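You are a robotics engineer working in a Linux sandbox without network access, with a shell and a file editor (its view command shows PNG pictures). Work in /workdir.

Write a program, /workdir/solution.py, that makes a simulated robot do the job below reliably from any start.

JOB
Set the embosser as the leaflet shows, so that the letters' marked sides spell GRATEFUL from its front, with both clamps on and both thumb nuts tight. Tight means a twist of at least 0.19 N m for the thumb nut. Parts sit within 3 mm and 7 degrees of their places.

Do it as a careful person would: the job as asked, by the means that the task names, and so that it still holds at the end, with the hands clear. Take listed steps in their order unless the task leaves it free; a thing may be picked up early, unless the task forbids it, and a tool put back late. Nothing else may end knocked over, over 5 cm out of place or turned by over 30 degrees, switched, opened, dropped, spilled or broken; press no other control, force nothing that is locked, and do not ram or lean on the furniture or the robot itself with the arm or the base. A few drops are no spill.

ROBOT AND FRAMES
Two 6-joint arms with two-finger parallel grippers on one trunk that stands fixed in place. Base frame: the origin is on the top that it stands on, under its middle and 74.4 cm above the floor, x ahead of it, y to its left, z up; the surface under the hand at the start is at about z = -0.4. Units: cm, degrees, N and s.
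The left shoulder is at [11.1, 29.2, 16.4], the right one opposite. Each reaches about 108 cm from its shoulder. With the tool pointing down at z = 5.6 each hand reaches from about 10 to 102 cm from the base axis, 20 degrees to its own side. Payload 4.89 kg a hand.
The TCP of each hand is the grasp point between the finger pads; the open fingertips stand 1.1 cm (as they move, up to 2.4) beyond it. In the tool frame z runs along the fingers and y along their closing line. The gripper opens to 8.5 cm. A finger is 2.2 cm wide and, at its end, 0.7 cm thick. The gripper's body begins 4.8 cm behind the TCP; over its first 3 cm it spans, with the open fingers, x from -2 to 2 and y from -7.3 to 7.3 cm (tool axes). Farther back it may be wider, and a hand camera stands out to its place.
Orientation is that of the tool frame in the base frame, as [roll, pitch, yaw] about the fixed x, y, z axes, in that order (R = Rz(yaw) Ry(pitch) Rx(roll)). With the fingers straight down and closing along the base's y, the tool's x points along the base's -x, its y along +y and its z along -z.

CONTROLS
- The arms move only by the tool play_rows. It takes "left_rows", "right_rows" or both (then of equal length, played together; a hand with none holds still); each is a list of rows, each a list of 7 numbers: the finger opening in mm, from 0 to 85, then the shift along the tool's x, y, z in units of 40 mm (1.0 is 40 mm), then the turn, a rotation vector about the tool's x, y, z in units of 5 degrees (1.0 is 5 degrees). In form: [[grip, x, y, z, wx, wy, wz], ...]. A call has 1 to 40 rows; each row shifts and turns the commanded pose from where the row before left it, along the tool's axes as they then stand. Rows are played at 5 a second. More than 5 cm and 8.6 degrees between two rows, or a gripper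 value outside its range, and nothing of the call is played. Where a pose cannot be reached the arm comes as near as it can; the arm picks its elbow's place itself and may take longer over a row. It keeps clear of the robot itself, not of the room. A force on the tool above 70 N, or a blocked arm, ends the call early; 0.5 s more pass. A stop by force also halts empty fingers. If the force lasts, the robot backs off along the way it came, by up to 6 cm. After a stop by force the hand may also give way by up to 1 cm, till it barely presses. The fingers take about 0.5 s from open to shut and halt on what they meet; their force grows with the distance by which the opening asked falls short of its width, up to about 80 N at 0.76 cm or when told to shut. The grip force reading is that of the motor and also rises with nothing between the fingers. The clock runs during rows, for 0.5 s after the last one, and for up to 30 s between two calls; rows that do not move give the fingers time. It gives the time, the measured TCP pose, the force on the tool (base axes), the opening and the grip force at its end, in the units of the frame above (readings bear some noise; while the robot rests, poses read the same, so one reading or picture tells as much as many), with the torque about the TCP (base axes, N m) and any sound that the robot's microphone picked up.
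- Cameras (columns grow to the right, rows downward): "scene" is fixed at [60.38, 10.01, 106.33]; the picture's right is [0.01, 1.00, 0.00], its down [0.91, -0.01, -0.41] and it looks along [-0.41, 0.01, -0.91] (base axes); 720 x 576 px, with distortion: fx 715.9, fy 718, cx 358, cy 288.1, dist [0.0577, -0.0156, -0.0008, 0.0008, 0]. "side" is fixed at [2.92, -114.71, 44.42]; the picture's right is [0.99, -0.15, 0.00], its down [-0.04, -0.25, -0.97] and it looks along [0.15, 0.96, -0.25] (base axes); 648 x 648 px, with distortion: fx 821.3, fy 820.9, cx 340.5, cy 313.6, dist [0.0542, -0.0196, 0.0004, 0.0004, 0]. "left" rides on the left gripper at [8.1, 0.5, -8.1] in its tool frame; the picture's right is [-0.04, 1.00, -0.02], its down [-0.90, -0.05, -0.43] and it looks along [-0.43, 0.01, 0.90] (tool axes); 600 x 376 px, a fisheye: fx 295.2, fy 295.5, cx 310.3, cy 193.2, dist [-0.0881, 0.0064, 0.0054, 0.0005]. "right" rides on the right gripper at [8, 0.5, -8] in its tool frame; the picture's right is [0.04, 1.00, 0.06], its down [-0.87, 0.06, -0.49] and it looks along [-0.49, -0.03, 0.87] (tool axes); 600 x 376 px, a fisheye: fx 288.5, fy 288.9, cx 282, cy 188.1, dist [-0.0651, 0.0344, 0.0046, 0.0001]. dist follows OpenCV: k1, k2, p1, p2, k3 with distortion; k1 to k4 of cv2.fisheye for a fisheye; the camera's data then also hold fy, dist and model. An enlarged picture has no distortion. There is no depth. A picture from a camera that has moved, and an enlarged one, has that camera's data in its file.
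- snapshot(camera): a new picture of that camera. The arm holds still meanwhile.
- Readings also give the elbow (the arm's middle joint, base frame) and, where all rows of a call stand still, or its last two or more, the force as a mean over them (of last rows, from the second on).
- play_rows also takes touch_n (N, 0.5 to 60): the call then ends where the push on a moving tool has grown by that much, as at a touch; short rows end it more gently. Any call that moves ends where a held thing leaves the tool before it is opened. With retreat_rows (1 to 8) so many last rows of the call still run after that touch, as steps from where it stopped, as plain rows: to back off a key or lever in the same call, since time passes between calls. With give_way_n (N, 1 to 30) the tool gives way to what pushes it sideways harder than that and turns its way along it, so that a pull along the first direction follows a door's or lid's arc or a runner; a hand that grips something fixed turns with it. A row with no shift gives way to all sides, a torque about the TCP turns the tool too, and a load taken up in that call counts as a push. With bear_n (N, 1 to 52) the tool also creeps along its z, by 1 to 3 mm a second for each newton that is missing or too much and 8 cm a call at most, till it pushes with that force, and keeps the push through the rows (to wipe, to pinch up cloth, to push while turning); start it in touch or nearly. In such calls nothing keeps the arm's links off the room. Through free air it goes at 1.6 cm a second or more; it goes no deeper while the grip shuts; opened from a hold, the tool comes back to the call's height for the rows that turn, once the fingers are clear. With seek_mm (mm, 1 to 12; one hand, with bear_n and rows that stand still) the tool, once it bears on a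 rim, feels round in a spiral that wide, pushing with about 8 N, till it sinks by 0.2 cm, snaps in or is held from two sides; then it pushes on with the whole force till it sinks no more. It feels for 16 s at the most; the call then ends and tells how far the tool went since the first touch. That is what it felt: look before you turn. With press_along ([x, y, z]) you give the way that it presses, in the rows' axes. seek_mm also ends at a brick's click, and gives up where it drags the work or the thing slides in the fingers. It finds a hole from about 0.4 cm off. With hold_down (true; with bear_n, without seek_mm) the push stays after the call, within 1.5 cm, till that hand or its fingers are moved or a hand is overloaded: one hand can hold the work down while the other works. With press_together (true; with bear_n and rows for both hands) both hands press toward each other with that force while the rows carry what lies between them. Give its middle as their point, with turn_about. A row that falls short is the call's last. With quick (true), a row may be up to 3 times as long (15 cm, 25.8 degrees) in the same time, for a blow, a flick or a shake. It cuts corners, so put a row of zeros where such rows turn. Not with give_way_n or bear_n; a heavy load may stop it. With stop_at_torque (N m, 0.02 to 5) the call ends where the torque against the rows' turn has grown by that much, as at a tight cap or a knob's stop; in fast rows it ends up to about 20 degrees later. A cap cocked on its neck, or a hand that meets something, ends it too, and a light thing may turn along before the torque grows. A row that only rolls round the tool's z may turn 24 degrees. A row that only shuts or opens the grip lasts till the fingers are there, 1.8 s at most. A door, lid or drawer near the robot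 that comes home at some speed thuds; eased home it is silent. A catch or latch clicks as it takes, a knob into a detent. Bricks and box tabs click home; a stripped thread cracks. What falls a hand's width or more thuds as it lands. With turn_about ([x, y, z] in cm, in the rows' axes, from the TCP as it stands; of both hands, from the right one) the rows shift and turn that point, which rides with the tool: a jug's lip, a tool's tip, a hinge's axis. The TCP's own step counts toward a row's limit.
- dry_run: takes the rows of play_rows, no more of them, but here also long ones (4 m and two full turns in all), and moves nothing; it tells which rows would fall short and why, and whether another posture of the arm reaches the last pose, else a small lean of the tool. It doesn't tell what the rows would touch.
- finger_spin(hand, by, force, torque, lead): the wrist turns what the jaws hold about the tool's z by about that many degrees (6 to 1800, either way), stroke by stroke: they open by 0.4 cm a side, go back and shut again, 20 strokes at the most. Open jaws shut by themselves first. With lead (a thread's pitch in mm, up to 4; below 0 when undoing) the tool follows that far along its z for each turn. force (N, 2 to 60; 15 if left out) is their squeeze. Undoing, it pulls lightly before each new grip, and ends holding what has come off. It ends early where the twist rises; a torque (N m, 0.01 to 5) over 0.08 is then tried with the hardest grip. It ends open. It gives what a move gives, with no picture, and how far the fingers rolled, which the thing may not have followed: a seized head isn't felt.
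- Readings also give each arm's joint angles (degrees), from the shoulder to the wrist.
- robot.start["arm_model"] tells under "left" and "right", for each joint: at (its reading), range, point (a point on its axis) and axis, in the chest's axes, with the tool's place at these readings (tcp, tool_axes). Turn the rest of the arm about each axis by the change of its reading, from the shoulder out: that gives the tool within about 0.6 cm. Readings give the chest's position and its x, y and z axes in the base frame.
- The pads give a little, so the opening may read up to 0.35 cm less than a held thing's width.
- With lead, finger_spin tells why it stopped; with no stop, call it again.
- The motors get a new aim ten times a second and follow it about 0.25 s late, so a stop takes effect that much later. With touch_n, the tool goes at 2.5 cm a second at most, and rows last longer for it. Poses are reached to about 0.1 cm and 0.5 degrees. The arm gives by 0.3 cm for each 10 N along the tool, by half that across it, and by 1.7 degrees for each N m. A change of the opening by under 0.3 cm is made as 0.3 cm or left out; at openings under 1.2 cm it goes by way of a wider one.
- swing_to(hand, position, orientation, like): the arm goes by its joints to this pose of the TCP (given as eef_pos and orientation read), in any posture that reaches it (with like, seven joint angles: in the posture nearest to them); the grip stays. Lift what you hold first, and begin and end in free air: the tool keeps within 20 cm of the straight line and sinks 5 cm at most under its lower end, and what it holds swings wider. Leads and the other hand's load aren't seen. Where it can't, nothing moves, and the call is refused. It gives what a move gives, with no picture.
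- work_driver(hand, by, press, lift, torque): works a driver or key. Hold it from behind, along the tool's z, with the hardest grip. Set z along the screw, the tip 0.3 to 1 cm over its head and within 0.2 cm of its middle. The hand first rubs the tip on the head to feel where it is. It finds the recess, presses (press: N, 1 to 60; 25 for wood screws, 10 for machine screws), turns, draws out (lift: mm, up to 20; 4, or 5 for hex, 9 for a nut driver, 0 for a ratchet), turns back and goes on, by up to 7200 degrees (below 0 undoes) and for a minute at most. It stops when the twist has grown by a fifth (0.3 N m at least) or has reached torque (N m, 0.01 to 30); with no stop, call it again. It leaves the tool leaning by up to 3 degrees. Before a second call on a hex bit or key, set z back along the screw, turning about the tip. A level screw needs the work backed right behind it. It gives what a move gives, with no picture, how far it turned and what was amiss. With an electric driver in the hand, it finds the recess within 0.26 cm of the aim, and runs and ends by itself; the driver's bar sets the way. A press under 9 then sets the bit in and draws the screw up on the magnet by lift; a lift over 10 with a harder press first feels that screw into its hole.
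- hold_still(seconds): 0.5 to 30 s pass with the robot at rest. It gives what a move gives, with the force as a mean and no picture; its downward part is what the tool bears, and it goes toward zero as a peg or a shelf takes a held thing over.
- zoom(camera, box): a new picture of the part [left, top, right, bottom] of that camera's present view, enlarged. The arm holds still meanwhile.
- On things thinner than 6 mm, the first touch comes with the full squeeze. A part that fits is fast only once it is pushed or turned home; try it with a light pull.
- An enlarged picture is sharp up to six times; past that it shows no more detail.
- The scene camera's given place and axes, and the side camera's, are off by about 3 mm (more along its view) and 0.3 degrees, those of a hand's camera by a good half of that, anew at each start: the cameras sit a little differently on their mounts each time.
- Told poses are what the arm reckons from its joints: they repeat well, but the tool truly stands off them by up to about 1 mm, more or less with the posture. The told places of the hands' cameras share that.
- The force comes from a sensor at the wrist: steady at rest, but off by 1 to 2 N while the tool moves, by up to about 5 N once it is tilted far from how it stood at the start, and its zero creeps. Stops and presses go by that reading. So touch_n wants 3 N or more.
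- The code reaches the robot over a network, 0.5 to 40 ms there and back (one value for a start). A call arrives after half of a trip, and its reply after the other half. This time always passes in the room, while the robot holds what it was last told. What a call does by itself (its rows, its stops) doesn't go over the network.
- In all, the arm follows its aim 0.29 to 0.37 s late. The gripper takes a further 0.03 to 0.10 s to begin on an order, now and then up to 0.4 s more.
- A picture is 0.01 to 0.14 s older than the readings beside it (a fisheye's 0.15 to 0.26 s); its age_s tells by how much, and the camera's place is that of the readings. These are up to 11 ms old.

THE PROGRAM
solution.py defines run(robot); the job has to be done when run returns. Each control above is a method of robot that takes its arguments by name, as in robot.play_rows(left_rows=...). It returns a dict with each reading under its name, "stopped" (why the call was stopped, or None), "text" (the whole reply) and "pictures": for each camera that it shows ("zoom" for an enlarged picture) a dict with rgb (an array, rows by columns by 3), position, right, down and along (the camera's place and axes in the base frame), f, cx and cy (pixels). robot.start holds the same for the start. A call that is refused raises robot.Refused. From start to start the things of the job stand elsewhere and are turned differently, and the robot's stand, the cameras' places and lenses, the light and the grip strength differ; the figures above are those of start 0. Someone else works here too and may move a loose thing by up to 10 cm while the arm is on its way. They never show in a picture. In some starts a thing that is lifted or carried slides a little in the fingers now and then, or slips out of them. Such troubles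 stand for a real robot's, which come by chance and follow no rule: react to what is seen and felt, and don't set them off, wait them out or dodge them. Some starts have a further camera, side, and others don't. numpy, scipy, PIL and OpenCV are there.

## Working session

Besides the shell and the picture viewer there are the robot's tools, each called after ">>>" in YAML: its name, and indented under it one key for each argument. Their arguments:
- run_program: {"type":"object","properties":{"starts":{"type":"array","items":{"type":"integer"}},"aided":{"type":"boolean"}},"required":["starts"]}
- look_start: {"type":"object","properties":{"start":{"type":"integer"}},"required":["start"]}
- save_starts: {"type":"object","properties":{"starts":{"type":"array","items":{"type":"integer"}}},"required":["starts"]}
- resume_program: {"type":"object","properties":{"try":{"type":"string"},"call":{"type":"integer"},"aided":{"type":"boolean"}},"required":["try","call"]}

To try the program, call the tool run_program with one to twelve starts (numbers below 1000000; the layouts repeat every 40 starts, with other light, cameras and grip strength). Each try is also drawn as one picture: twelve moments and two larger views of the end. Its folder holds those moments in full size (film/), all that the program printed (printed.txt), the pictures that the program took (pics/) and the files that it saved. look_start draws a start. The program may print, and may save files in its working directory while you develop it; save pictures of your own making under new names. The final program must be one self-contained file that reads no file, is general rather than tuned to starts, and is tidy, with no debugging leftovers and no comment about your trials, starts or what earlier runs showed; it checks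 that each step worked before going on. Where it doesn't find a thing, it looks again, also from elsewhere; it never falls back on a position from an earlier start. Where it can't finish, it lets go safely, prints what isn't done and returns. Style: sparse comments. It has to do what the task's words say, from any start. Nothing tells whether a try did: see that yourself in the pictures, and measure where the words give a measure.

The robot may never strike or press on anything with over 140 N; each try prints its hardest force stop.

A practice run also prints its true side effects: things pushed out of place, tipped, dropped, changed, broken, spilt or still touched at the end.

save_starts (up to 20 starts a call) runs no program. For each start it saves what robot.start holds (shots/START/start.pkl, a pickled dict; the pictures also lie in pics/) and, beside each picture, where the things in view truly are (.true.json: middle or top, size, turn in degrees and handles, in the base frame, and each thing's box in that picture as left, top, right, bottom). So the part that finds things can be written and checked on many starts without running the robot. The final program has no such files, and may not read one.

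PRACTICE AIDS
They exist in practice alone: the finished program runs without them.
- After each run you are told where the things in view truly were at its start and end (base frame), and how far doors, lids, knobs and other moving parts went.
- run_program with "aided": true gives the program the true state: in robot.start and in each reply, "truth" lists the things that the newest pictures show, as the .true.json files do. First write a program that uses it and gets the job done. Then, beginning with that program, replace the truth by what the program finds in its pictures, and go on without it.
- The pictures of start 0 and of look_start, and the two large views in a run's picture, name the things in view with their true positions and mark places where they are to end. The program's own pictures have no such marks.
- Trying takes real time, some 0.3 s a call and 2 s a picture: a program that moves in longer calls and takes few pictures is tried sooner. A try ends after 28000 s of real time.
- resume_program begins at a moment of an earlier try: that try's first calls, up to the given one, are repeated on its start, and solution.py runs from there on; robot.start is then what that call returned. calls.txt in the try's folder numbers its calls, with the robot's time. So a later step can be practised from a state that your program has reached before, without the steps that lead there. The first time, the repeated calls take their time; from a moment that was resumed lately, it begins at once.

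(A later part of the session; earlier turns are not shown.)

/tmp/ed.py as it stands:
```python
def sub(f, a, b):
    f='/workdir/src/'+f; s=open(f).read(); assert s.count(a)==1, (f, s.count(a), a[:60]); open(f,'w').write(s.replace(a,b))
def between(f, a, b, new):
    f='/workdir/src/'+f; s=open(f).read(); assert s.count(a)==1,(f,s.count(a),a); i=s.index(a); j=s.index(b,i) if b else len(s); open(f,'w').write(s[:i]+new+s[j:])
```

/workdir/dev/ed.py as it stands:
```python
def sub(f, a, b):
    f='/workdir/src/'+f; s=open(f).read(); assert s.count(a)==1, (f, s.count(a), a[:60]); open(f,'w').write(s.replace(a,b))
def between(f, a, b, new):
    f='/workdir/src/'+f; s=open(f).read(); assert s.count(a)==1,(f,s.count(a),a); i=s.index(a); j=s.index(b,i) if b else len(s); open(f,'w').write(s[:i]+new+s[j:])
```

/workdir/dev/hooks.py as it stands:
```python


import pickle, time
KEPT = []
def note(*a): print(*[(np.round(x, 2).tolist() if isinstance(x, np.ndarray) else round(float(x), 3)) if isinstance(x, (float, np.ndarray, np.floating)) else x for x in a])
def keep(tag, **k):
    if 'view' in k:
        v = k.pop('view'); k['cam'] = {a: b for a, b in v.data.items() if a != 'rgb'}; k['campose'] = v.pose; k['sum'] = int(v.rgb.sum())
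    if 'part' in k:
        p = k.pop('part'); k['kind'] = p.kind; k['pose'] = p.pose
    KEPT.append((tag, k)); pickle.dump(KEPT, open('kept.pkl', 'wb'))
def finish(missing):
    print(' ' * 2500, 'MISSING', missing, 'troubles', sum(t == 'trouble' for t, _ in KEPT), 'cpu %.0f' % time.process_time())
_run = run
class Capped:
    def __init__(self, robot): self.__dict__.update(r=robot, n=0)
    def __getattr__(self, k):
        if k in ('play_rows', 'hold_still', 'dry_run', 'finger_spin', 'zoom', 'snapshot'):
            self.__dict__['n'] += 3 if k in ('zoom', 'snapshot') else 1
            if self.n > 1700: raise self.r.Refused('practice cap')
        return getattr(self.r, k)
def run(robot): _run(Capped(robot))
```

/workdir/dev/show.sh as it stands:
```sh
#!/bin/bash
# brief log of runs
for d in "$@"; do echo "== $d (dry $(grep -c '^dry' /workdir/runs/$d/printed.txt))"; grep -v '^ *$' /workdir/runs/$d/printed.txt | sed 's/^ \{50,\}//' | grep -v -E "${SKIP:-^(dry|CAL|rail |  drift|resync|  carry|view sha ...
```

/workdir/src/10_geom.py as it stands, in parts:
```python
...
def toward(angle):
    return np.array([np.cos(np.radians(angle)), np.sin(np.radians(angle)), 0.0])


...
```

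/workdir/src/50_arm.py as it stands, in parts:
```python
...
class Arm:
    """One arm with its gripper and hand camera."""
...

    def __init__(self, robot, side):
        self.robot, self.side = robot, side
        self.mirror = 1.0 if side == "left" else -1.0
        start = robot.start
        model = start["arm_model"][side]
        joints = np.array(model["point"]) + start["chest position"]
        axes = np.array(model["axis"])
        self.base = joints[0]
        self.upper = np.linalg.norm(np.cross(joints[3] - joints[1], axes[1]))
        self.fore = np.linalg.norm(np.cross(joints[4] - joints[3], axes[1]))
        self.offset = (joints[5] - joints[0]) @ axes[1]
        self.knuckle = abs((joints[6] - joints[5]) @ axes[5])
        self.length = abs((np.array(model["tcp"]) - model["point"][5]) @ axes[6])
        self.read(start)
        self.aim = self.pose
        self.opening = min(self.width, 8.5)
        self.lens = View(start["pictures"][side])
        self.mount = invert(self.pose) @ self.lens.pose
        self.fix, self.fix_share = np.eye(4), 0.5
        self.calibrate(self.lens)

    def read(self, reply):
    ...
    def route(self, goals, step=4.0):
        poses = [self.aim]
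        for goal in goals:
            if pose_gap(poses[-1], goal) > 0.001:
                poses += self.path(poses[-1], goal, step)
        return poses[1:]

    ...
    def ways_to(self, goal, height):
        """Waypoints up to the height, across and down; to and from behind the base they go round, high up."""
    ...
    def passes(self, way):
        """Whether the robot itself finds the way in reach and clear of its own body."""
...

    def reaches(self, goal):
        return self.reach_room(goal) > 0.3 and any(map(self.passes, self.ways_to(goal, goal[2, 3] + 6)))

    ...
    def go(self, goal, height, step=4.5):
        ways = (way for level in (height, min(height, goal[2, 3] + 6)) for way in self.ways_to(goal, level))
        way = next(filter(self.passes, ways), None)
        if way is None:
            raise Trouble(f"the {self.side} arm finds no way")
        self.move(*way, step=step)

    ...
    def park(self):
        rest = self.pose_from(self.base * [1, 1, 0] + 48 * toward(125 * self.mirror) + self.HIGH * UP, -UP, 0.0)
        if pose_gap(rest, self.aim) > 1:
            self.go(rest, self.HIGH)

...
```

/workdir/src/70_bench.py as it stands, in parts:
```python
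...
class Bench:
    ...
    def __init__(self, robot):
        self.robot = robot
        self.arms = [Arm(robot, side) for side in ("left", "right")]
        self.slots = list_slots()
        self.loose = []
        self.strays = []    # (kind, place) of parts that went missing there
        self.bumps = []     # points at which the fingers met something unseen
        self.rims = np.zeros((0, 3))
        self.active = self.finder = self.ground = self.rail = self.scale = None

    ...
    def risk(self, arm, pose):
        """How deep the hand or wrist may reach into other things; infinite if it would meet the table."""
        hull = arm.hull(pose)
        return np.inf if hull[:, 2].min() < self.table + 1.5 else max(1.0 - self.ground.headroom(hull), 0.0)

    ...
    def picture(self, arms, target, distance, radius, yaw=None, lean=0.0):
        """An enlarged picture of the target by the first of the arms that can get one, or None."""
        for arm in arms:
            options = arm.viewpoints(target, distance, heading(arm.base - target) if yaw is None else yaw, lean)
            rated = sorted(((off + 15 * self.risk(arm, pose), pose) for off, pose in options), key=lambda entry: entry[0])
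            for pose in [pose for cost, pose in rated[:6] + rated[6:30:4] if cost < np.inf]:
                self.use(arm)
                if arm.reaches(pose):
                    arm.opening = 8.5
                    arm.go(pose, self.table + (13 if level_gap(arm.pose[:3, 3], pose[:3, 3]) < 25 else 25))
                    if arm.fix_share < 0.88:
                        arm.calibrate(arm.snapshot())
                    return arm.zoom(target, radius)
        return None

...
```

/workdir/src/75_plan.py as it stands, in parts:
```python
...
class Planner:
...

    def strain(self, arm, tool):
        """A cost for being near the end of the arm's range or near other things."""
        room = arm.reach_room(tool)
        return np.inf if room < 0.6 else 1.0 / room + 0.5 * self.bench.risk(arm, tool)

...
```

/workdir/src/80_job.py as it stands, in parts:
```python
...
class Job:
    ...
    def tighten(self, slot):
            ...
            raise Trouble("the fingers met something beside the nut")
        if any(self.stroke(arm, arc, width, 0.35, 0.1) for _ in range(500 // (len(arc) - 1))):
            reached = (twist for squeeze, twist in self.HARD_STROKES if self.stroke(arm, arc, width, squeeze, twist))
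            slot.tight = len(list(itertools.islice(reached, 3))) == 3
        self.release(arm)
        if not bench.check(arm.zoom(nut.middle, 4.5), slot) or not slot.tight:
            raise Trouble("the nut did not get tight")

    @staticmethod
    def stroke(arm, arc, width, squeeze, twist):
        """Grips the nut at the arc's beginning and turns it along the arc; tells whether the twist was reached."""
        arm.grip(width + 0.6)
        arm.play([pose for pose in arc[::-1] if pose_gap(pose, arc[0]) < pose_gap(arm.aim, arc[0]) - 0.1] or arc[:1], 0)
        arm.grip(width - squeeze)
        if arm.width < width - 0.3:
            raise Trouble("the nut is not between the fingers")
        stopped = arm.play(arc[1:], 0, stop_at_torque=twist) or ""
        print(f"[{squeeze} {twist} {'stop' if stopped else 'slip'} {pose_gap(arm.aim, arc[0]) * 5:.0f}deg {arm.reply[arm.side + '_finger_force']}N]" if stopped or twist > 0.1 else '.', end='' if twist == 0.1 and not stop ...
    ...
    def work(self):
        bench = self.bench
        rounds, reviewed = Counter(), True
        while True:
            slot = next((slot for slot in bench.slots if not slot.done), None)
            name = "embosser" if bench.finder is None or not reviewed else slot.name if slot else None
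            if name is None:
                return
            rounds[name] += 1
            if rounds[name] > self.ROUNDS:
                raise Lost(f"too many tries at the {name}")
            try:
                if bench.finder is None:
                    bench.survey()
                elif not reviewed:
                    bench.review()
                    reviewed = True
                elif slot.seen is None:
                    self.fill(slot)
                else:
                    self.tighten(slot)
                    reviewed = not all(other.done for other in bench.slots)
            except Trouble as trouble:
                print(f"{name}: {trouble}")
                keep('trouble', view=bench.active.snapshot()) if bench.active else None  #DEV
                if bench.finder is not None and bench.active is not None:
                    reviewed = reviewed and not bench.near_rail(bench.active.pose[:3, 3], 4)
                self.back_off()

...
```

View /workdir/view/a.png

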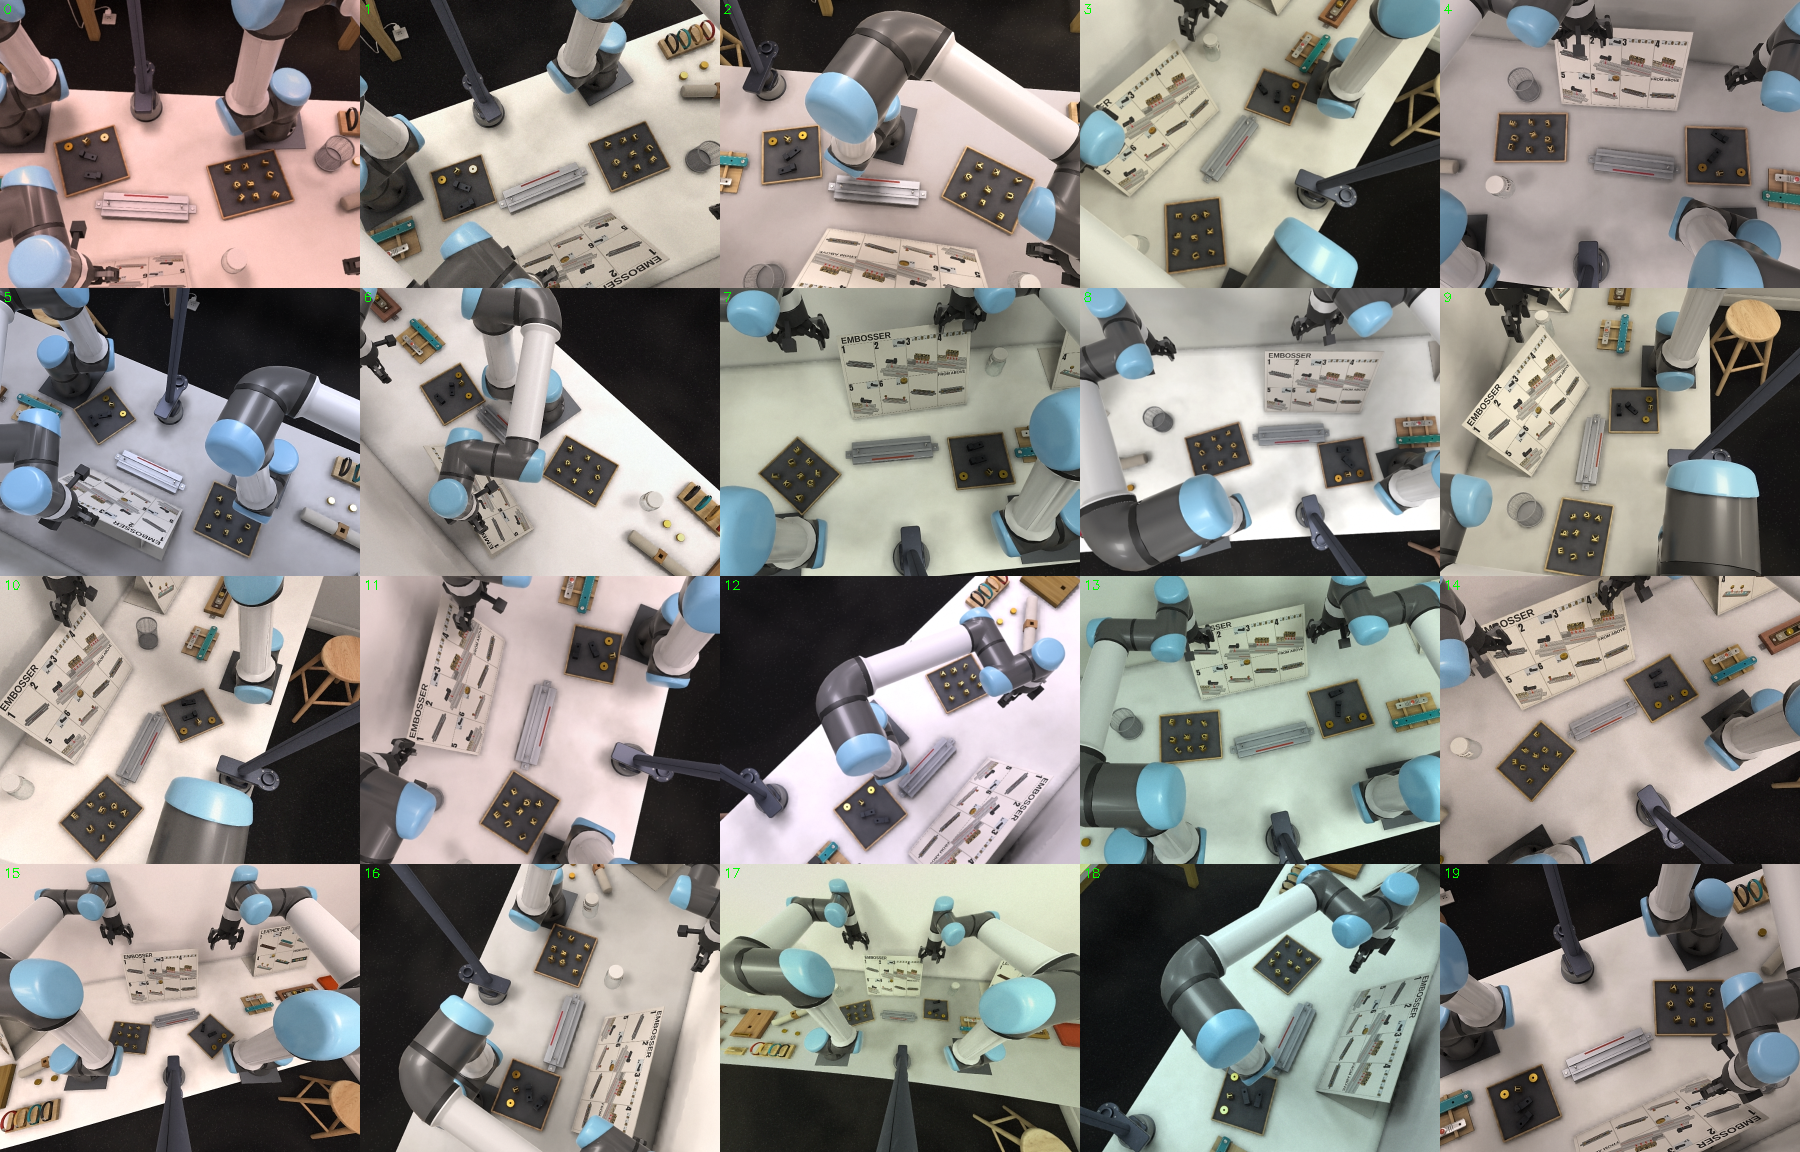

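View /workdir/view/b.png

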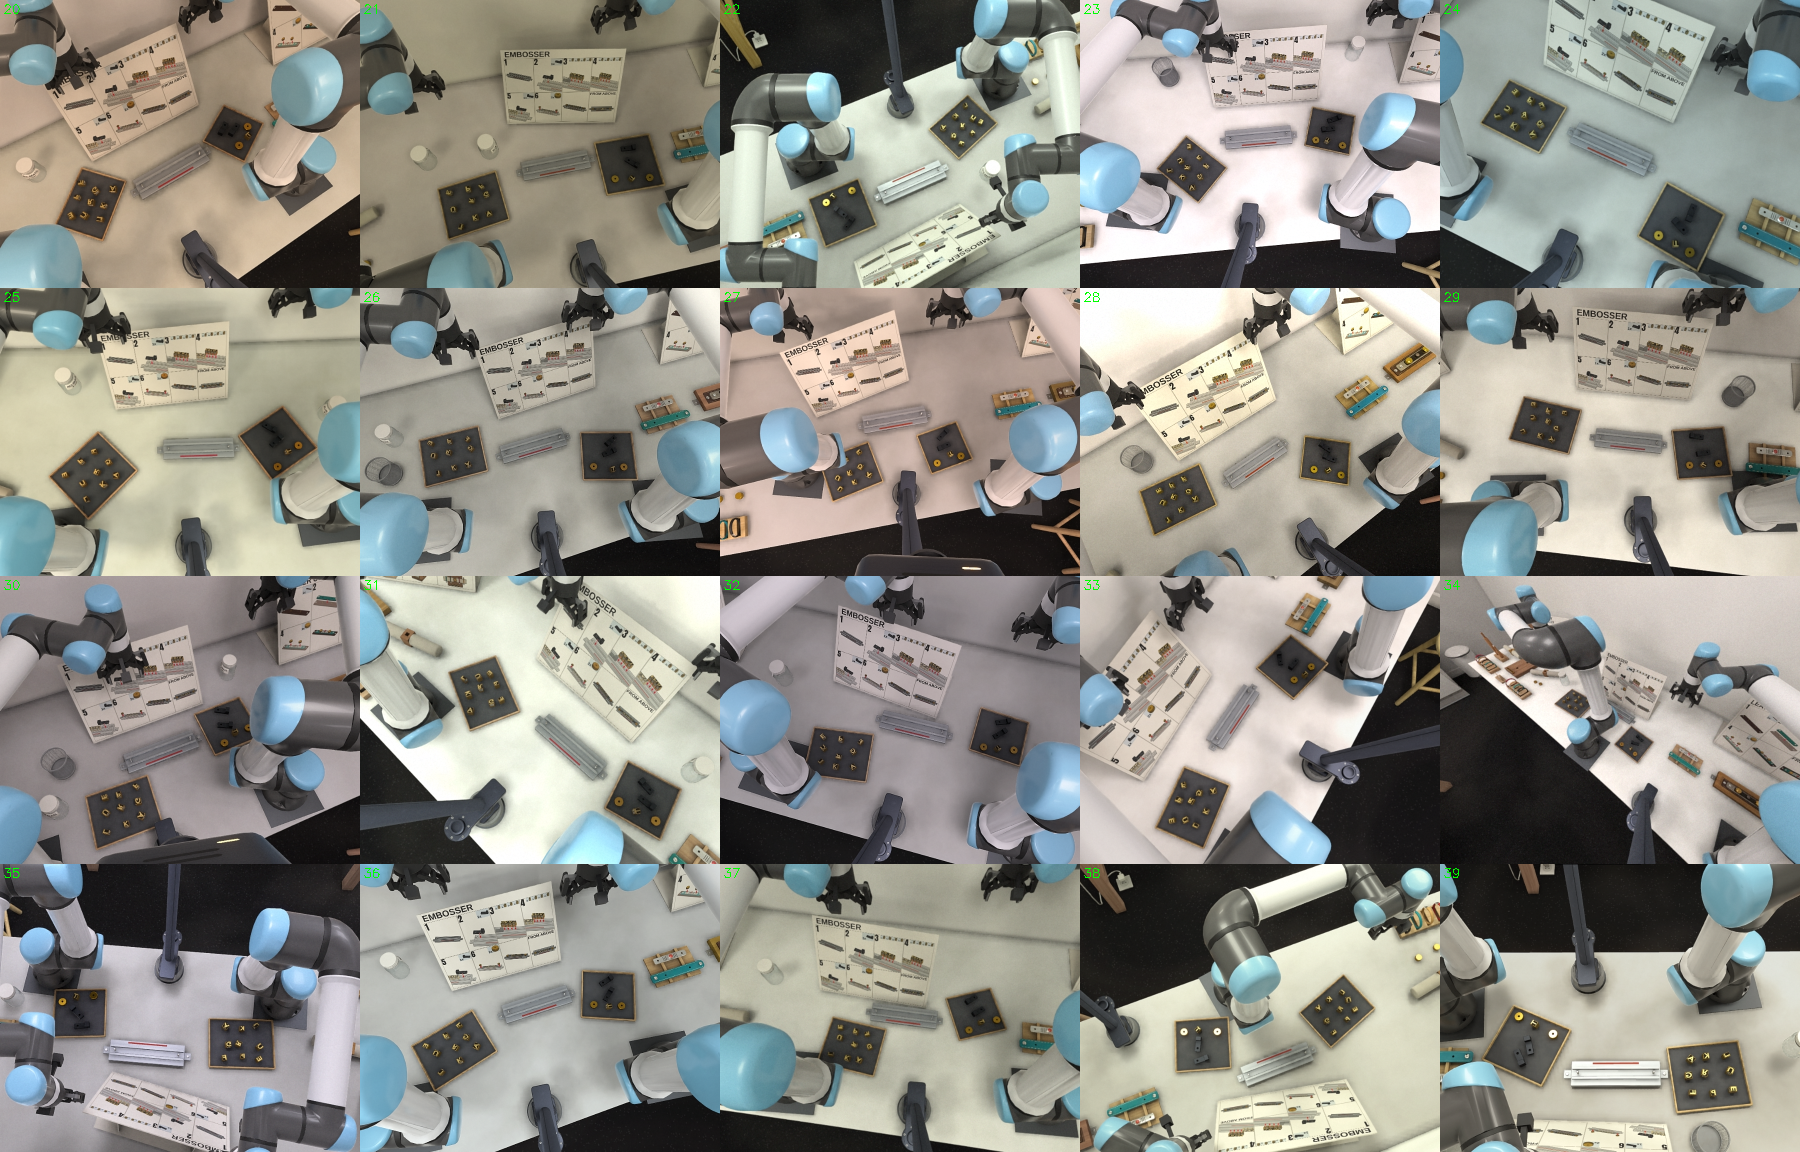

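```bash
cd /workdir && python3 - <<'E'
exec(open('/workdir/dev/ed.py').read())
sub('50_arm.py','''    def __init__(self, robot, side):
        self.robot, self.side = robot, side''','''    def __init__(self, robot, side, risk):
        self.robot, self.side, self.risk = robot, side, functools.partial(risk, self)''')
sub('50_arm.py','''    def reaches(self, goal):''','''    def hazard(self, way):
        """How much deeper into other things than at its ends the hand may reach on the way."""
        risks = np.minimum([self.risk(pose) for pose in [self.aim, *self.route(way)]], 50)
        return risks.max() - max(risks[0], risks[-1])

    def reaches(self, goal):''')
sub('50_arm.py','''        ways = (way for level in (height, min(height, goal[2, 3] + 6)) for way in self.ways_to(goal, level))
        way = next(filter(self.passes, ways), None)
''','''        ways = [way for level in (height, min(height, goal[2, 3] + 6), self.HIGH) for way in self.ways_to(goal, level)]
        costs = [self.hazard(way) + 0.3 * max(way[1][2, 3], ways[0][1][2, 3]) + 0.3 * i for i, way in enumerate(ways)]
        way = next((ways[i] for i in np.argsort(costs) if self.passes(ways[i])), None)
''')
sub('50_arm.py','toward(125 * self.mirror)','toward(151 * self.mirror)')
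sub('70_bench.py','[Arm(robot, side) for side','[Arm(robot, side, self.risk) for side')
sub('70_bench.py','''        hull = arm.hull(pose)
''','''        if self.ground is None:
            return 0.0
        hull = arm.hull(pose)
''')
sub('70_bench.py','15 * self.risk(arm, pose)','15 * arm.risk(pose)')
sub('75_plan.py','''    def strain(self, arm, tool):''','''    @staticmethod
    def strain(arm, tool):''')
sub('75_plan.py','self.bench.risk(arm, tool)','arm.risk(tool)')
sub('80_job.py','''                else:
                    self.tighten(slot)''','''                else:
                    rounds[name] += 3
                    self.tighten(slot)''')
E
sed -i 's/self.n > 1700/self.n > 2600/' dev/hooks.py; ./build.sh
```

```text
1889 solution.py
```

>>> run_program:
  starts: [3,7]

```text
start 3: the program ran to its end; ended at 1430 s after 760 calls; force stops 0; side effects: none; picture: runs/027_start3/film.png
truly, at the start (base frame, cm): letter g stamp middle [32.4, 23.3, 1.2], turned 68.0 degrees; letter r stamp middle [29.5, 29.0, 1.2], turned 125.0 degrees; letter a stamp middle [29.6, 21.0, 1.2], turned 68.0 degrees; letter t stamp middle [18.8, -29.8, 1.2], turned 14.0 degrees; letter e stamp middle [32.9, 34.9, 1.2], turned 1.0 degrees; letter f stamp middle [37.2, 24.9, 1.2], turned 120.0 degrees; letter u stamp middle [26.8, 33.5, 1.2], turned -40.0 degrees; letter l stamp middle [22.8, 30.6, 1.2], turned 98.0 degrees; end clamp middle [24.5, -29.0, 1.0], turned 106.0 degrees; end clamp middle [31.1, -29.7, 1.0], turned 143.0 degrees; thumb nut middle [19.5, -25.3, 0.5], turned 73.0 degrees; thumb nut middle [19.9, -36.0, 0.5], turned 74.0 degrees; bead jar middle [55.2, -36.3, 4.4], turned -42.0 degrees; leaflet middle [58.4, 2.3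, 13.0], turned -108.0 degrees; bead jar middle [44.5, 38.0, 4.4], turned -174.0 degrees; letter p stamp middle [34.7, 30.4, 1.1], turned -59.0 degrees
truly, at the end (base frame, cm): letter g stamp middle [33.3, 2.1, 2.3], turned -101.0 degrees; letter r stamp middle [33.0, 0.3, 2.3], turned -101.0 degrees; letter a stamp middle [32.5, -1.5, 2.3], turned -101.0 degrees; letter t stamp middle [32.3, -3.3, 2.3], turned -100.0 degrees; letter e stamp middle [32.0, -4.8, 2.3], turned -100.0 degrees; letter f stamp middle [31.7, -6.2, 2.3], turned -100.0 degrees; letter u stamp middle [31.4, -7.7, 2.3], turned -100.0 degrees; letter l stamp middle [31.1, -9.2, 2.3], turned -100.0 degrees; end clamp middle [33.9, 5.7, 2.1], turned -101.0 degrees; end clamp middle [30.5, -12.6, 2.1], turned 79.0 degrees; thumb nut middle [34.2, 7.0, 2.5], turned 52.0 degrees; thumb nut middle [30.2, -14.0, 2.5], turned -157.0 degrees; leaflet middle [58.4, 2.3, 13.0], turned -108.0 degrees; clamp tray middle [25.1, -29.2, -0.1], turned -89.0 degrees
                                                                                                                                                                                                                                                                                                                                                                                                                                                                                                                                                                                                                                                                                                                                                                                                                                                                                                                                                                                                                                                                                                                                                                                                                                                                                                                                                                                                         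                                                                                                                                                                                                                                                                                                                                                                                                                                                                                                                                                                                                                                                                                                                                                                                                                                                                                                                                                                                                                                                                                                                                                              MISSING [] troubles 1 cpu 50

start 7: the program ran to its end; ended at 978 s after 550 calls; force stops 0; side effects: none; picture: runs/027_start7/film.png
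truly, at the start (base frame, cm): letter g stamp middle [24.5, 29.9, 1.4], turned -84.0 degrees; letter r stamp middle [27.2, 33.2, 1.4], turned 38.0 degrees; letter a stamp middle [20.1, 33.4, 1.4], turned 157.0 degrees; letter t stamp middle [23.7, -27.4, 1.3], turned -53.0 degrees; letter e stamp middle [36.1, 34.7, 1.4], turned 41.0 degrees; letter f stamp middle [27.6, 27.6, 1.4], turned -89.0 degrees; letter u stamp middle [31.9, 36.3, 1.4], turned 17.0 degrees; letter l stamp middle [27.7, 41.2, 1.4], turned -3.0 degrees; end clamp middle [28.4, -24.9, 1.1], turned 103.0 degrees; end clamp middle [33.3, -24.9, 1.1], turned 104.0 degrees; thumb nut middle [23.1, -19.2, 0.6], turned 142.0 degrees; thumb nut middle [22.8, -32.1, 0.6], turned -165.0 degrees; leaflet middle [58.1, -3.5, 12.6], turned -86.0 degrees; bead jar middle [64.0, -37.2, 4.6], turned 150.0 degrees; letter p stamp middle [31.8, 30.5, 1.3], turned -135.0 degrees; clamp tray middle [28.5, -25.8, 0.0], turned -88.0 degrees
truly, at the end (base frame, cm): letter g stamp middle [34.2, 9.2, 2.6], turned -89.0 degrees; letter r stamp middle [34.1, 7.3, 2.6], turned -89.0 degrees; letter a stamp middle [34.2, 5.4, 2.6], turned -89.0 degrees; letter t stamp middle [34.2, 3.5, 2.6], turned -89.0 degrees; letter e stamp middle [34.3, 1.9, 2.6], turned -89.0 degrees; letter f stamp middle [34.3, 0.4, 2.6], turned -89.0 degrees; letter u stamp middle [34.3, -1.3, 2.6], turned -89.0 degrees; letter l stamp middle [34.4, -2.9, 2.6], turned -90.0 degrees; end clamp middle [34.1, 13.0, 2.4], turned -89.0 degrees; end clamp middle [34.4, -6.5, 2.4], turned 91.0 degrees; thumb nut middle [34.4, -8.0, 2.9], turned 94.0 degrees; thumb nut middle [34.0, 14.5, 2.9], turned -125.0 degrees; leaflet middle [58.1,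 -3.5, 12.6], turned -86.0 degrees; clamp tray middle [28.5, -25.9, 0.0], turned -88.0 degrees
                                                                                                                                                                                                                                                                                                                                                                                                                                                                                                                                                                                                                                                                                                                                                                                                                                                                                                                                                                                                                                                                                                                                                                                                                                                                                                                                                                                                                                                                                                                                                                                                                                                                                                                                                                                                                                                                                                                                                                                                                                                                                                                                                                                                                                                                                                                                                                                                 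                                                                                                                                                                      MISSING [] troubles 0 cpu 41
```

```bash
cd /workdir; W=260 dev/show.sh 027_start3 027_start7
```

```text
== 027_start3 (dry 13)
RAIL right [32.27, -3.48, 1.03] -100.453 1.017
  eased [0.38, 0.07, 0.51]
  eased [0.13, 0.01, 0.13]
left thumb nut: the fingers did not close on the part
  eased [-0.08, -0.03, 0.79]
TURN left thumb nut left 11 0.0
................................[0.35 0.1 stop 47deg 20.0N] stopped in row 7 (left hand): the torque grew by the amount asked; the commanded pose is now the measured one
[0.62 0.4 slip 80deg 31.4N] [0.62 0.4 slip 80deg 28.4N] [0.62 0.4 slip 80deg 26.1N] [1.0 0.4 slip 80deg 30.1N] [1.0 0.4 slip 80deg 30.1N] [1.0 0.4 slip 80deg 30.0N] [1.0 0.35 stop 27deg 30.7N] [1.0 0.35 stop 26deg 30.1N] [1.0 0.35 stop 27deg 31.1N]   drift [0.
  eased [0.03, -0.03, 0.77]
TURN right thumb nut left 11 0.0
................................[0.35 0.1 stop 55deg 21.0N] stopped in row 9 (left hand): the torque grew by the amount asked; the commanded pose is now the measured one
[0.62 0.4 slip 80deg 30.7N] [0.62 0.4 slip 80deg 28.3N] [0.62 0.4 slip 80deg 28.3N] [1.0 0.4 slip 80deg 30.3N] [1.0 0.4 slip 80deg 30.4N] [1.0 0.4 slip 80deg 30.5N] [1.0 0.35 slip 80deg 29.9N] [1.0 0.35 slip 80deg 30.2N] [1.0 0.35 stop 26deg 31.4N] [1.0 0.3 sl
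MISSING [] troubles 1 cpu 50
== 027_start7 (dry 0)
RAIL left [34.16, 3.23, 1.28] -89.175 1.071
  eased [-0.04, 0.01, 0.59]
TURN left thumb nut left 11 0.0
.......................[0.35 0.1 stop 3deg 24.1N] stopped in row 3 (left hand): the torque grew by the amount asked; the commanded pose is now the measured one
[0.62 0.4 stop 24deg 43.4N] [0.62 0.4 stop 1deg 46.5N] [0.62 0.4 stop 1deg 48.1N]   drift [-0.06, 0.01, -0.02, 0.0, 0.0, -0.04] 0.695
  eased [-0.06, -0.01, 0.54]
TURN right thumb nut left 11 0.0
......................[0.35 0.1 stop 79deg 30.4N] stopped in row 10 (left hand): the torque grew by the amount asked; the commanded pose is now the measured one
[0.62 0.4 stop 24deg 44.8N] [0.62 0.4 stop 0deg 48.6N] [0.62 0.4 stop 1deg 49.1N]   drift [-0.06, 0.01, -0.01, 0.0, 0.0, 0.04] 0.779
MISSING [] troubles 0 cpu 41
```

```bash
cd /workdir && ls -l --time-style=full-iso solution.py runs/027_start3/printed.txt runs/027_start7/printed.txt; grep -n -B8 -A14 'did not close' runs/027_start3/printed.txt | cut -c1-220; grep -o '\[1.0 0.3 .*drift' runs/027_start3/printed.txt
```

```text
-rw-r--r-- 1 agent agent 18298 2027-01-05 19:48:52.483188639 +0000 runs/027_start3/printed.txt
-rw-r--r-- 1 agent agent 14462 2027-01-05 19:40:30.275170284 +0000 runs/027_start7/printed.txt
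-rw-r--r-- 1 agent agent 95123 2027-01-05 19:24:07.643575558 +0000 solution.py
162-    ease -0.023 [-1.0, 0.0, 0.5]
163-  eased [0.13, 0.01, 0.13]
164-  drift [-0.02, 0.08, -0.12, 0.0, 0.0, -0.19] 0.766
165-SEAT right clamp [0.19, 0.01, 0.0, -0.35] 0.825 1.0 518.7
166-stock [19.66, -25.19] nut:0.95/0.69 nut:0.93/0.69 | L:0.89/0.35 L:0.89/0.43
167-PLAN left thumb nut left [0.0, 0.0, 2.67] lean 0.0 0.0 open 0.9 cost 0.231 0.328 [34.2, 7.02, 2.04] [0.0, 0.0, 1.0]
168-  close nut [-0.09, -0.04, 0.01, 0.0, 0.0, 0.0] z 0.442 0.909 0.986
169-  grip [19.52, -25.25, 0.49] -0.007 2.08 2.623 [0.6, -0.5, -0.3] 0.1
170:left thumb nut: the fingers did not close on the part
171-stock [19.52, -25.25] nut:0.94/0.69 nut:0.93/0.72 | L:0.89/0.37 L:0.89/0.41
172-stock [23.66, -31.07] nut:0.94/0.72 nut:0.93/0.68 | 
173-PLAN left thumb nut left [0.0, 0.0, 2.67] lean 0.0 0.0 open 0.9 cost 0.231 0.348 [34.2, 7.02, 2.04] [0.0, 0.0, 1.0]
174-  close nut [-0.06, -0.03, -0.04, 0.0, 0.0, 0.0] z 0.395 0.96 0.961
175-  grip [23.63, -31.1, 0.49] 0.005 2.64 2.623 [0.2, -0.4, 0.5] 29.4
176-  carry top 4.5
177-  held [0.03, 0.02, -0.0, 0.82, -0.56, 0.03] 0.83 0.417 2.64
178-  drift [0.02, -0.07, -0.12, 0.0, 0.0, -0.09] 0.683
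179-  down [0.09, 0.04, 1.3] [-0.1, 0.1, 0.9]
180-    ease 0.691 [-1.0, 0.7, 3.3]
181-    ease 0.691 [-1.4, 0.7, 5.6]
182-    ease 0.671 [-1.3, -1.5, 8.0]
183-    ease 0.191 [1.5, 5.0, -0.1]
184-    ease 0.191 [-1.0, 0.9, 3.3]
[1.0 0.3 slip 80deg 29.6N] [1.0 0.3 slip 80deg 31.0N] [1.0 0.3 stop 24deg 30.7N] [1.0 0.26 stop 26deg 30.7N]   drift
```

```bash
cd /workdir && for d in 027_start3 027_start7 021_start8; do ls -l --time-style=full-iso runs/$d/pics/*.png | awk '{print substr($7,1,8), $9}' | sed 's#runs.*/##' | awk 'NR%6==1' | tr '\n' ' '; echo; ls -ld --time-style=full-iso runs/$d/* | awk '{print substr($7,1,8), $9}' | tr '\n' ' '; echo; done; uptime; nproc
```

```text
00:00:00 000_left.png 00:00:00 019_zoom.png 00:00:00 056_zoom.png 00:00:00 110_zoom.png 00:00:00 146_zoom.png 00:00:00 180_zoom.png 00:00:00 212_zoom.png 00:00:00 241_zoom.png 00:00:00 271_zoom.png 00:00:00 298_zoom.png 00:00:00 340_zoom.png 00:00:00 371_zoom.png 00:00:00 597_zoom.png 00:00:00 817_zoom.png 
00:00:00 runs/027_start3/calls.txt 19:49:27 runs/027_start3/film 00:00:00 runs/027_start3/film.png 19:48:49 runs/027_start3/kept.pkl 19:48:47 runs/027_start3/pics 19:48:52 runs/027_start3/printed.txt 19:24:30 runs/027_start3/solution.py 
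00:00:00 000_left.png 00:00:00 019_zoom.png 00:00:00 053_zoom.png 00:00:00 089_zoom.png 00:00:00 120_zoom.png 00:00:00 158_zoom.png 00:00:00 185_zoom.png 00:00:00 218_zoom.png 00:00:00 246_zoom.png 00:00:00 274_zoom.png 00:00:00 318_zoom.png 00:00:00 469_zoom.png 
00:00:00 runs/027_start7/calls.txt 19:40:55 runs/027_start7/film 00:00:00 runs/027_start7/film.png 19:40:27 runs/027_start7/kept.pkl 19:40:26 runs/027_start7/pics 19:40:30 runs/027_start7/printed.txt 19:24:32 runs/027_start7/solution.py 
00:00:00 000_left.png 00:00:00 018_zoom.png 00:00:00 054_zoom.png 00:00:00 119_zoom.png 00:00:00 149_zoom.png 00:00:00 178_zoom.png 00:00:00 207_zoom.png 00:00:00 237_zoom.png 00:00:00 267_zoom.png 00:00:00 299_zoom.png 00:00:00 341_zoom.png 00:00:00 658_zoom.png 00:00:00 908_zoom.png 
00:00:00 runs/021_start8/calls.txt 11:07:42 runs/021_start8/film 00:00:00 runs/021_start8/film.png 11:07:13 runs/021_start8/kept.pkl 11:07:12 runs/021_start8/pics 11:07:15 runs/021_start8/printed.txt 10:49:27 runs/021_start8/solution.py 
 19:52:43 up 12:15,  0 users,  load average: 0.09, 0.06, 0.01
2
```

```bash
cd /workdir && for d in runs/*; do echo $d $(stat -c %y $d/solution.py | cut -c12-19) $(stat -c %y $d/printed.txt | cut -c12-19) $(tail -1 $d/calls.txt | cut -c1-40); done 2>/dev/null | tail -32
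```

```text
runs/008_start7 08:08:45 08:10:35 122 201.3 s play_rows
runs/009_start0 08:11:44 08:11:51 8 11.9 s zoom
runs/010_start7 08:22:24 08:22:52 18 48.6 s play_rows
runs/011_start7 08:23:31 08:25:25 31 175.6 s zoom
runs/012_start7 08:29:10 08:35:01 203 419.0 s play_rows
runs/013_start7 08:37:44 08:37:54 18 19.3 s dry_run
runs/014_start7 08:48:41 08:50:42 75 152.6 s play_rows
runs/015_start7 08:52:01 08:57:33 161 361.8 s play_rows
runs/016_start1 09:15:56 09:21:03 192 352.0 s play_rows
runs/016_start3 09:15:37 09:28:37 482 939.3 s play_rows
runs/016_start4 09:15:55 09:33:04 648 1292.2 s play_rows
runs/016_start6 09:15:35 09:18:37 131 250.3 s play_rows
runs/016_start7 09:15:34 09:29:54 502 1061.2 s play_rows
runs/016_start8 09:15:35 09:23:18 287 548.7 s play_rows
runs/017_start7 10:06:34 10:19:34 558 970.0 s play_rows
runs/018_start7 10:30:32 10:38:29 397 667.4 s play_rows
runs/019_start7 10:39:09 10:41:19 506 786.9 s hold_still
runs/020_start7 10:43:18 10:47:21 591 875.9 s snapshot
runs/021_start1 10:49:30 11:26:43 1770 2295.4 s play_rows
runs/021_start3 10:49:28 18:36:08 19655 21632.9 s play_rows
runs/021_start6 10:49:26 10:58:15 1138 651.1 s play_rows
runs/021_start8 10:49:27 11:07:15 858 1319.8 s play_rows
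runs/022_start3 18:43:30 18:59:42 584 1064.0 s snapshot
runs/023_start3 19:00:39 19:06:40 764 1215.8 s snapshot
runs/024_start6 19:08:19 19:08:53 20 46.8 s play_rows
runs/025_start6 19:10:43 19:11:25 81 42.8 s play_rows
runs/026_start18 19:12:27 19:13:24 106 57.6 s dry_run
runs/026_start2 19:12:28 19:13:35 145 57.5 s dry_run
runs/026_start34 19:12:32 19:13:44 215 67.9 s dry_run
runs/026_start6 19:12:26 19:13:36 150 60.1 s dry_run
runs/027_start3 19:24:30 19:48:52 760 1429.9 s play_rows
runs/027_start7 19:24:32 19:40:30 550 978.1 s play_rows
```

>>> run_program:
  starts: [6,2,18,34,12,38,17,27,30,5,32,37]

```text
start 6: the program ran to its end; ended at 1836 s after 1413 calls; force stops 0; side effects: none; picture: runs/028_start6/film.png
truly, at the start (base frame, cm): letter g stamp middle [12.7, 65.1, 1.3], turned 65.0 degrees; letter r stamp middle [11.2, 69.7, 1.3], turned 107.0 degrees; letter a stamp middle [8.6, 61.5, 1.3], turned 169.0 degrees; letter t stamp middle [26.7, 16.0, 1.3], turned -81.0 degrees; letter e stamp middle [12.5, 78.2, 1.3], turned -90.0 degrees; letter f stamp middle [17.1, 65.6, 1.3], turned -24.0 degrees; letter u stamp middle [7.4, 75.6, 1.3], turned 147.0 degrees; letter l stamp middle [4.8, 73.2, 1.3], turned 152.0 degrees; end clamp middle [31.0, 15.7, 1.1], turned -123.0 degrees; end clamp middle [36.8, 16.2, 1.1], turned 98.0 degrees; thumb nut middle [27.2, 21.8, 0.6], turned -35.0 degrees; thumb nut middle [25.7, 12.3, 0.6], turned -75.0 degrees; leaflet middle [44.5, 57.1, 11.9], turned -91.0 degrees; clamp tray middle [31.7, 17.0, 0.2], turned -93.0 degrees; new plate middle [33.3, -9.3, 1.8], turned -82.0 degrees; parts rest middle [29.9, -9.8, 0.4], turned -82.0 degrees
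truly, at the end (base frame, cm): letter g stamp middle [23.7, 46.0, 2.3], turned -82.0 degrees; letter r stamp middle [24.0, 44.4, 2.3], turned -82.0 degrees; letter a stamp middle [24.3, 42.8, 2.3], turned -82.0 degrees; letter t stamp middle [24.5, 41.2, 2.3], turned -82.0 degrees; letter e stamp middle [24.6, 39.8, 2.3], turned -82.0 degrees; letter f stamp middle [24.9, 38.5, 2.3], turned -82.0 degrees; letter u stamp middle [25.0, 37.1, 2.3], turned -82.0 degrees; letter l stamp middle [25.3, 35.7, 2.3], turned -82.0 degrees; end clamp middle [25.7, 32.7, 2.1], turned 98.0 degrees; end clamp middle [23.3, 49.3, 2.1], turned -82.0 degrees; thumb nut middle [25.9, 31.4, 2.5], turned -3.0 degrees; thumb nut middle [23.1, 50.6, 2.5], turned 127.0 degrees; leaflet middle [44.5, 57.1, 11.9], turned -91.0 degrees; clamp tray middle [31.7, 17.0, 0.2], turned -93.0 degrees
                                                                                                                                                                                                                                                                                                                                                                                                                                                                                                                                                                                                                                                                                                                                                                                                                                                                                                                                                                                                                                                                                                                                                                                                                                                                                                                                                                                                                                                                                                                                                                           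                                                                                                                                                                                                                                                                                                                                                                                                                                                                                                                                                                                                                                                                                                                                                                                                                                                                                                                                                                                          MISSING [] troubles 10 cpu 139

start 2: the program ran to its end; ended at 211 s after 824 calls; force stops 0; side effects: none; picture: runs/028_start2/film.png
truly, at the start (base frame, cm): letter g stamp middle [15.1, 72.1, 1.5], turned 51.0 degrees; letter r stamp middle [17.6, 78.7, 1.5], turned 153.0 degrees; letter a stamp middle [10.8, 74.9, 1.5], turned -2.0 degrees; letter t stamp middle [17.2, 13.2, 1.5], turned 163.0 degrees; letter e stamp middle [24.5, 83.5, 1.5], turned -111.0 degrees; letter f stamp middle [21.2, 71.8, 1.5], turned 43.0 degrees; letter u stamp middle [17.9, 85.4, 1.5], turned -1.0 degrees; letter l stamp middle [12.4, 87.2, 1.5], turned -156.0 degrees; end clamp middle [21.3, 16.1, 1.3], turned -34.0 degrees; end clamp middle [26.5, 16.4, 1.3], turned 122.0 degrees; thumb nut middle [14.7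, 17.4, 0.8], turned 74.0 degrees; thumb nut middle [19.0, 8.7, 0.8], turned -171.0 degrees; bead jar middle [41.3, 91.5, 4.7], turned 154.0 degrees; bead jar middle [24.6, 106.3, 4.7], turned -118.0 degrees; letter p stamp middle [21.8, 77.7, 1.3], turned -104.0 degrees; type tray middle [16.7, 79.0, 0.2], turned -104.0 degrees
truly, at the end (base frame, cm): letter g stamp middle [25.0, 51.5, 2.7], turned -81.0 degrees; letter r stamp middle [25.3, 49.7, 2.7], turned -81.0 degrees; letter a stamp middle [25.6, 47.7, 2.7], turned -81.0 degrees; letter t stamp middle [17.2, 13.2, 1.5], turned 163.0 degrees; letter e stamp middle [24.5, 83.5, 1.5], turned -111.0 degrees; letter f stamp middle [21.2, 71.8, 1.5], turned 43.0 degrees; letter u stamp middle [17.9, 85.4, 1.5], turned -1.0 degrees; letter l stamp middle [12.4, 87.2, 1.5], turned -156.0 degrees; end clamp middle [21.3, 16.1, 1.3], turned -34.0 degrees; end clamp middle [24.4, 55.2, 2.5], turned -81.0 degrees; thumb nut middle [14.7, 17.4, 0.8], turned 74.0 degrees; thumb nut middle [19.0, 8.7, 0.8], turned -171.0 degrees; leaflet middle [48.2, 57.6, 13.7], turned -84.0 degrees; letter p stamp middle [21.8, 77.7, 1.3], turned -104.0 degrees; clamp tray middle [21.3, 15.7, 0.2], turned -69.0 degrees; type tray middle [16.7, 79.0, 0.2], turned -104.0 degrees
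                                                                                                                                                                                                                                                                                                                                                                                                                                                                                                                                                                                                                                                                                                                                                                                                                                                                                                                                                                                                                                                                                                                                                                                                                                                                                                                                                                                                                                                                                                                                                                                                                                                                                                                                                                                                                                                                                                                                                                                                                                                                                                                                                                                                                                                                                                                                                                                                                                                        MISSING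 ['letter T', 'letter E', 'letter F', 'letter U', 'letter L', 'right clamp', 'left thumb nut', 'right thumb nut'] troubles 14 cpu 23

start 18: the program ran to its end; ended at 1416 s after 766 calls; force stops 0; side effects: none; picture: runs/028_start18/film.png
truly, at the start (base frame, cm): letter g stamp middle [5.0, 76.9, 1.1], turned -150.0 degrees; letter r stamp middle [6.8, 83.4, 1.1], turned 96.0 degrees; letter a stamp middle [0.3, 79.4, 1.1], turned 0.0 degrees; letter t stamp middle [18.5, 26.3, 1.1], turned -47.0 degrees; letter e stamp middle [12.4, 88.7, 1.1], turned 147.0 degrees; letter f stamp middle [10.2, 75.8, 1.1], turned -77.0 degrees; letter u stamp middle [7.2, 90.0, 1.1], turned 178.0 degrees; letter l stamp middle [0.5, 91.0, 1.1], turned -157.0 degrees; end clamp middle [22.9, 29.4, 0.9], turned -41.0 degrees; end clamp middle [27.1, 31.2, 0.9], turned -70.0 degrees; thumb nut middle [15.8, 32.5, 0.4], turned -49.0 degrees; thumb nut middle [19.6, 21.5, 0.4], turned 69.0 degrees; leaflet middle [48.8, 68.4, 13.2], turned -82.0 degrees; new plate middle [33.6, 7.3, 1.5], turned -82.0 degrees; leaflet middle [64.1, -18.6, 13.2], turned -82.0 degrees; parts rest middle [30.2, 6.8, 0.1], turned -82.0 degrees
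truly, at the end (base frame, cm): letter g stamp middle [24.0, 63.6, 2.4], turned -82.0 degrees; letter r stamp middle [24.3, 61.7, 2.4], turned -82.0 degrees; letter a stamp middle [24.6, 59.8, 2.4], turned -82.0 degrees; letter t stamp middle [24.8, 58.0, 2.4], turned -82.0 degrees; letter e stamp middle [25.1, 56.4, 2.4], turned -82.0 degrees; letter f stamp middle [25.3, 54.9, 2.4], turned -82.0 degrees; letter u stamp middle [25.5, 53.2, 2.4], turned -82.0 degrees; letter l stamp middle [25.8, 51.4, 2.4], turned -82.0 degrees; end clamp middle [23.5, 67.4, 2.2], turned -82.0 degrees; end clamp middle [26.3, 47.9, 2.2], turned 98.0 degrees; thumb nut middle [26.5, 46.4, 2.6], turned 133.0 degrees; leaflet middle [48.8, 68.4, 13.2], turned -82.0 degrees; clamp tray middle [23.2, 28.7, -0.2], turned -71.0 degrees
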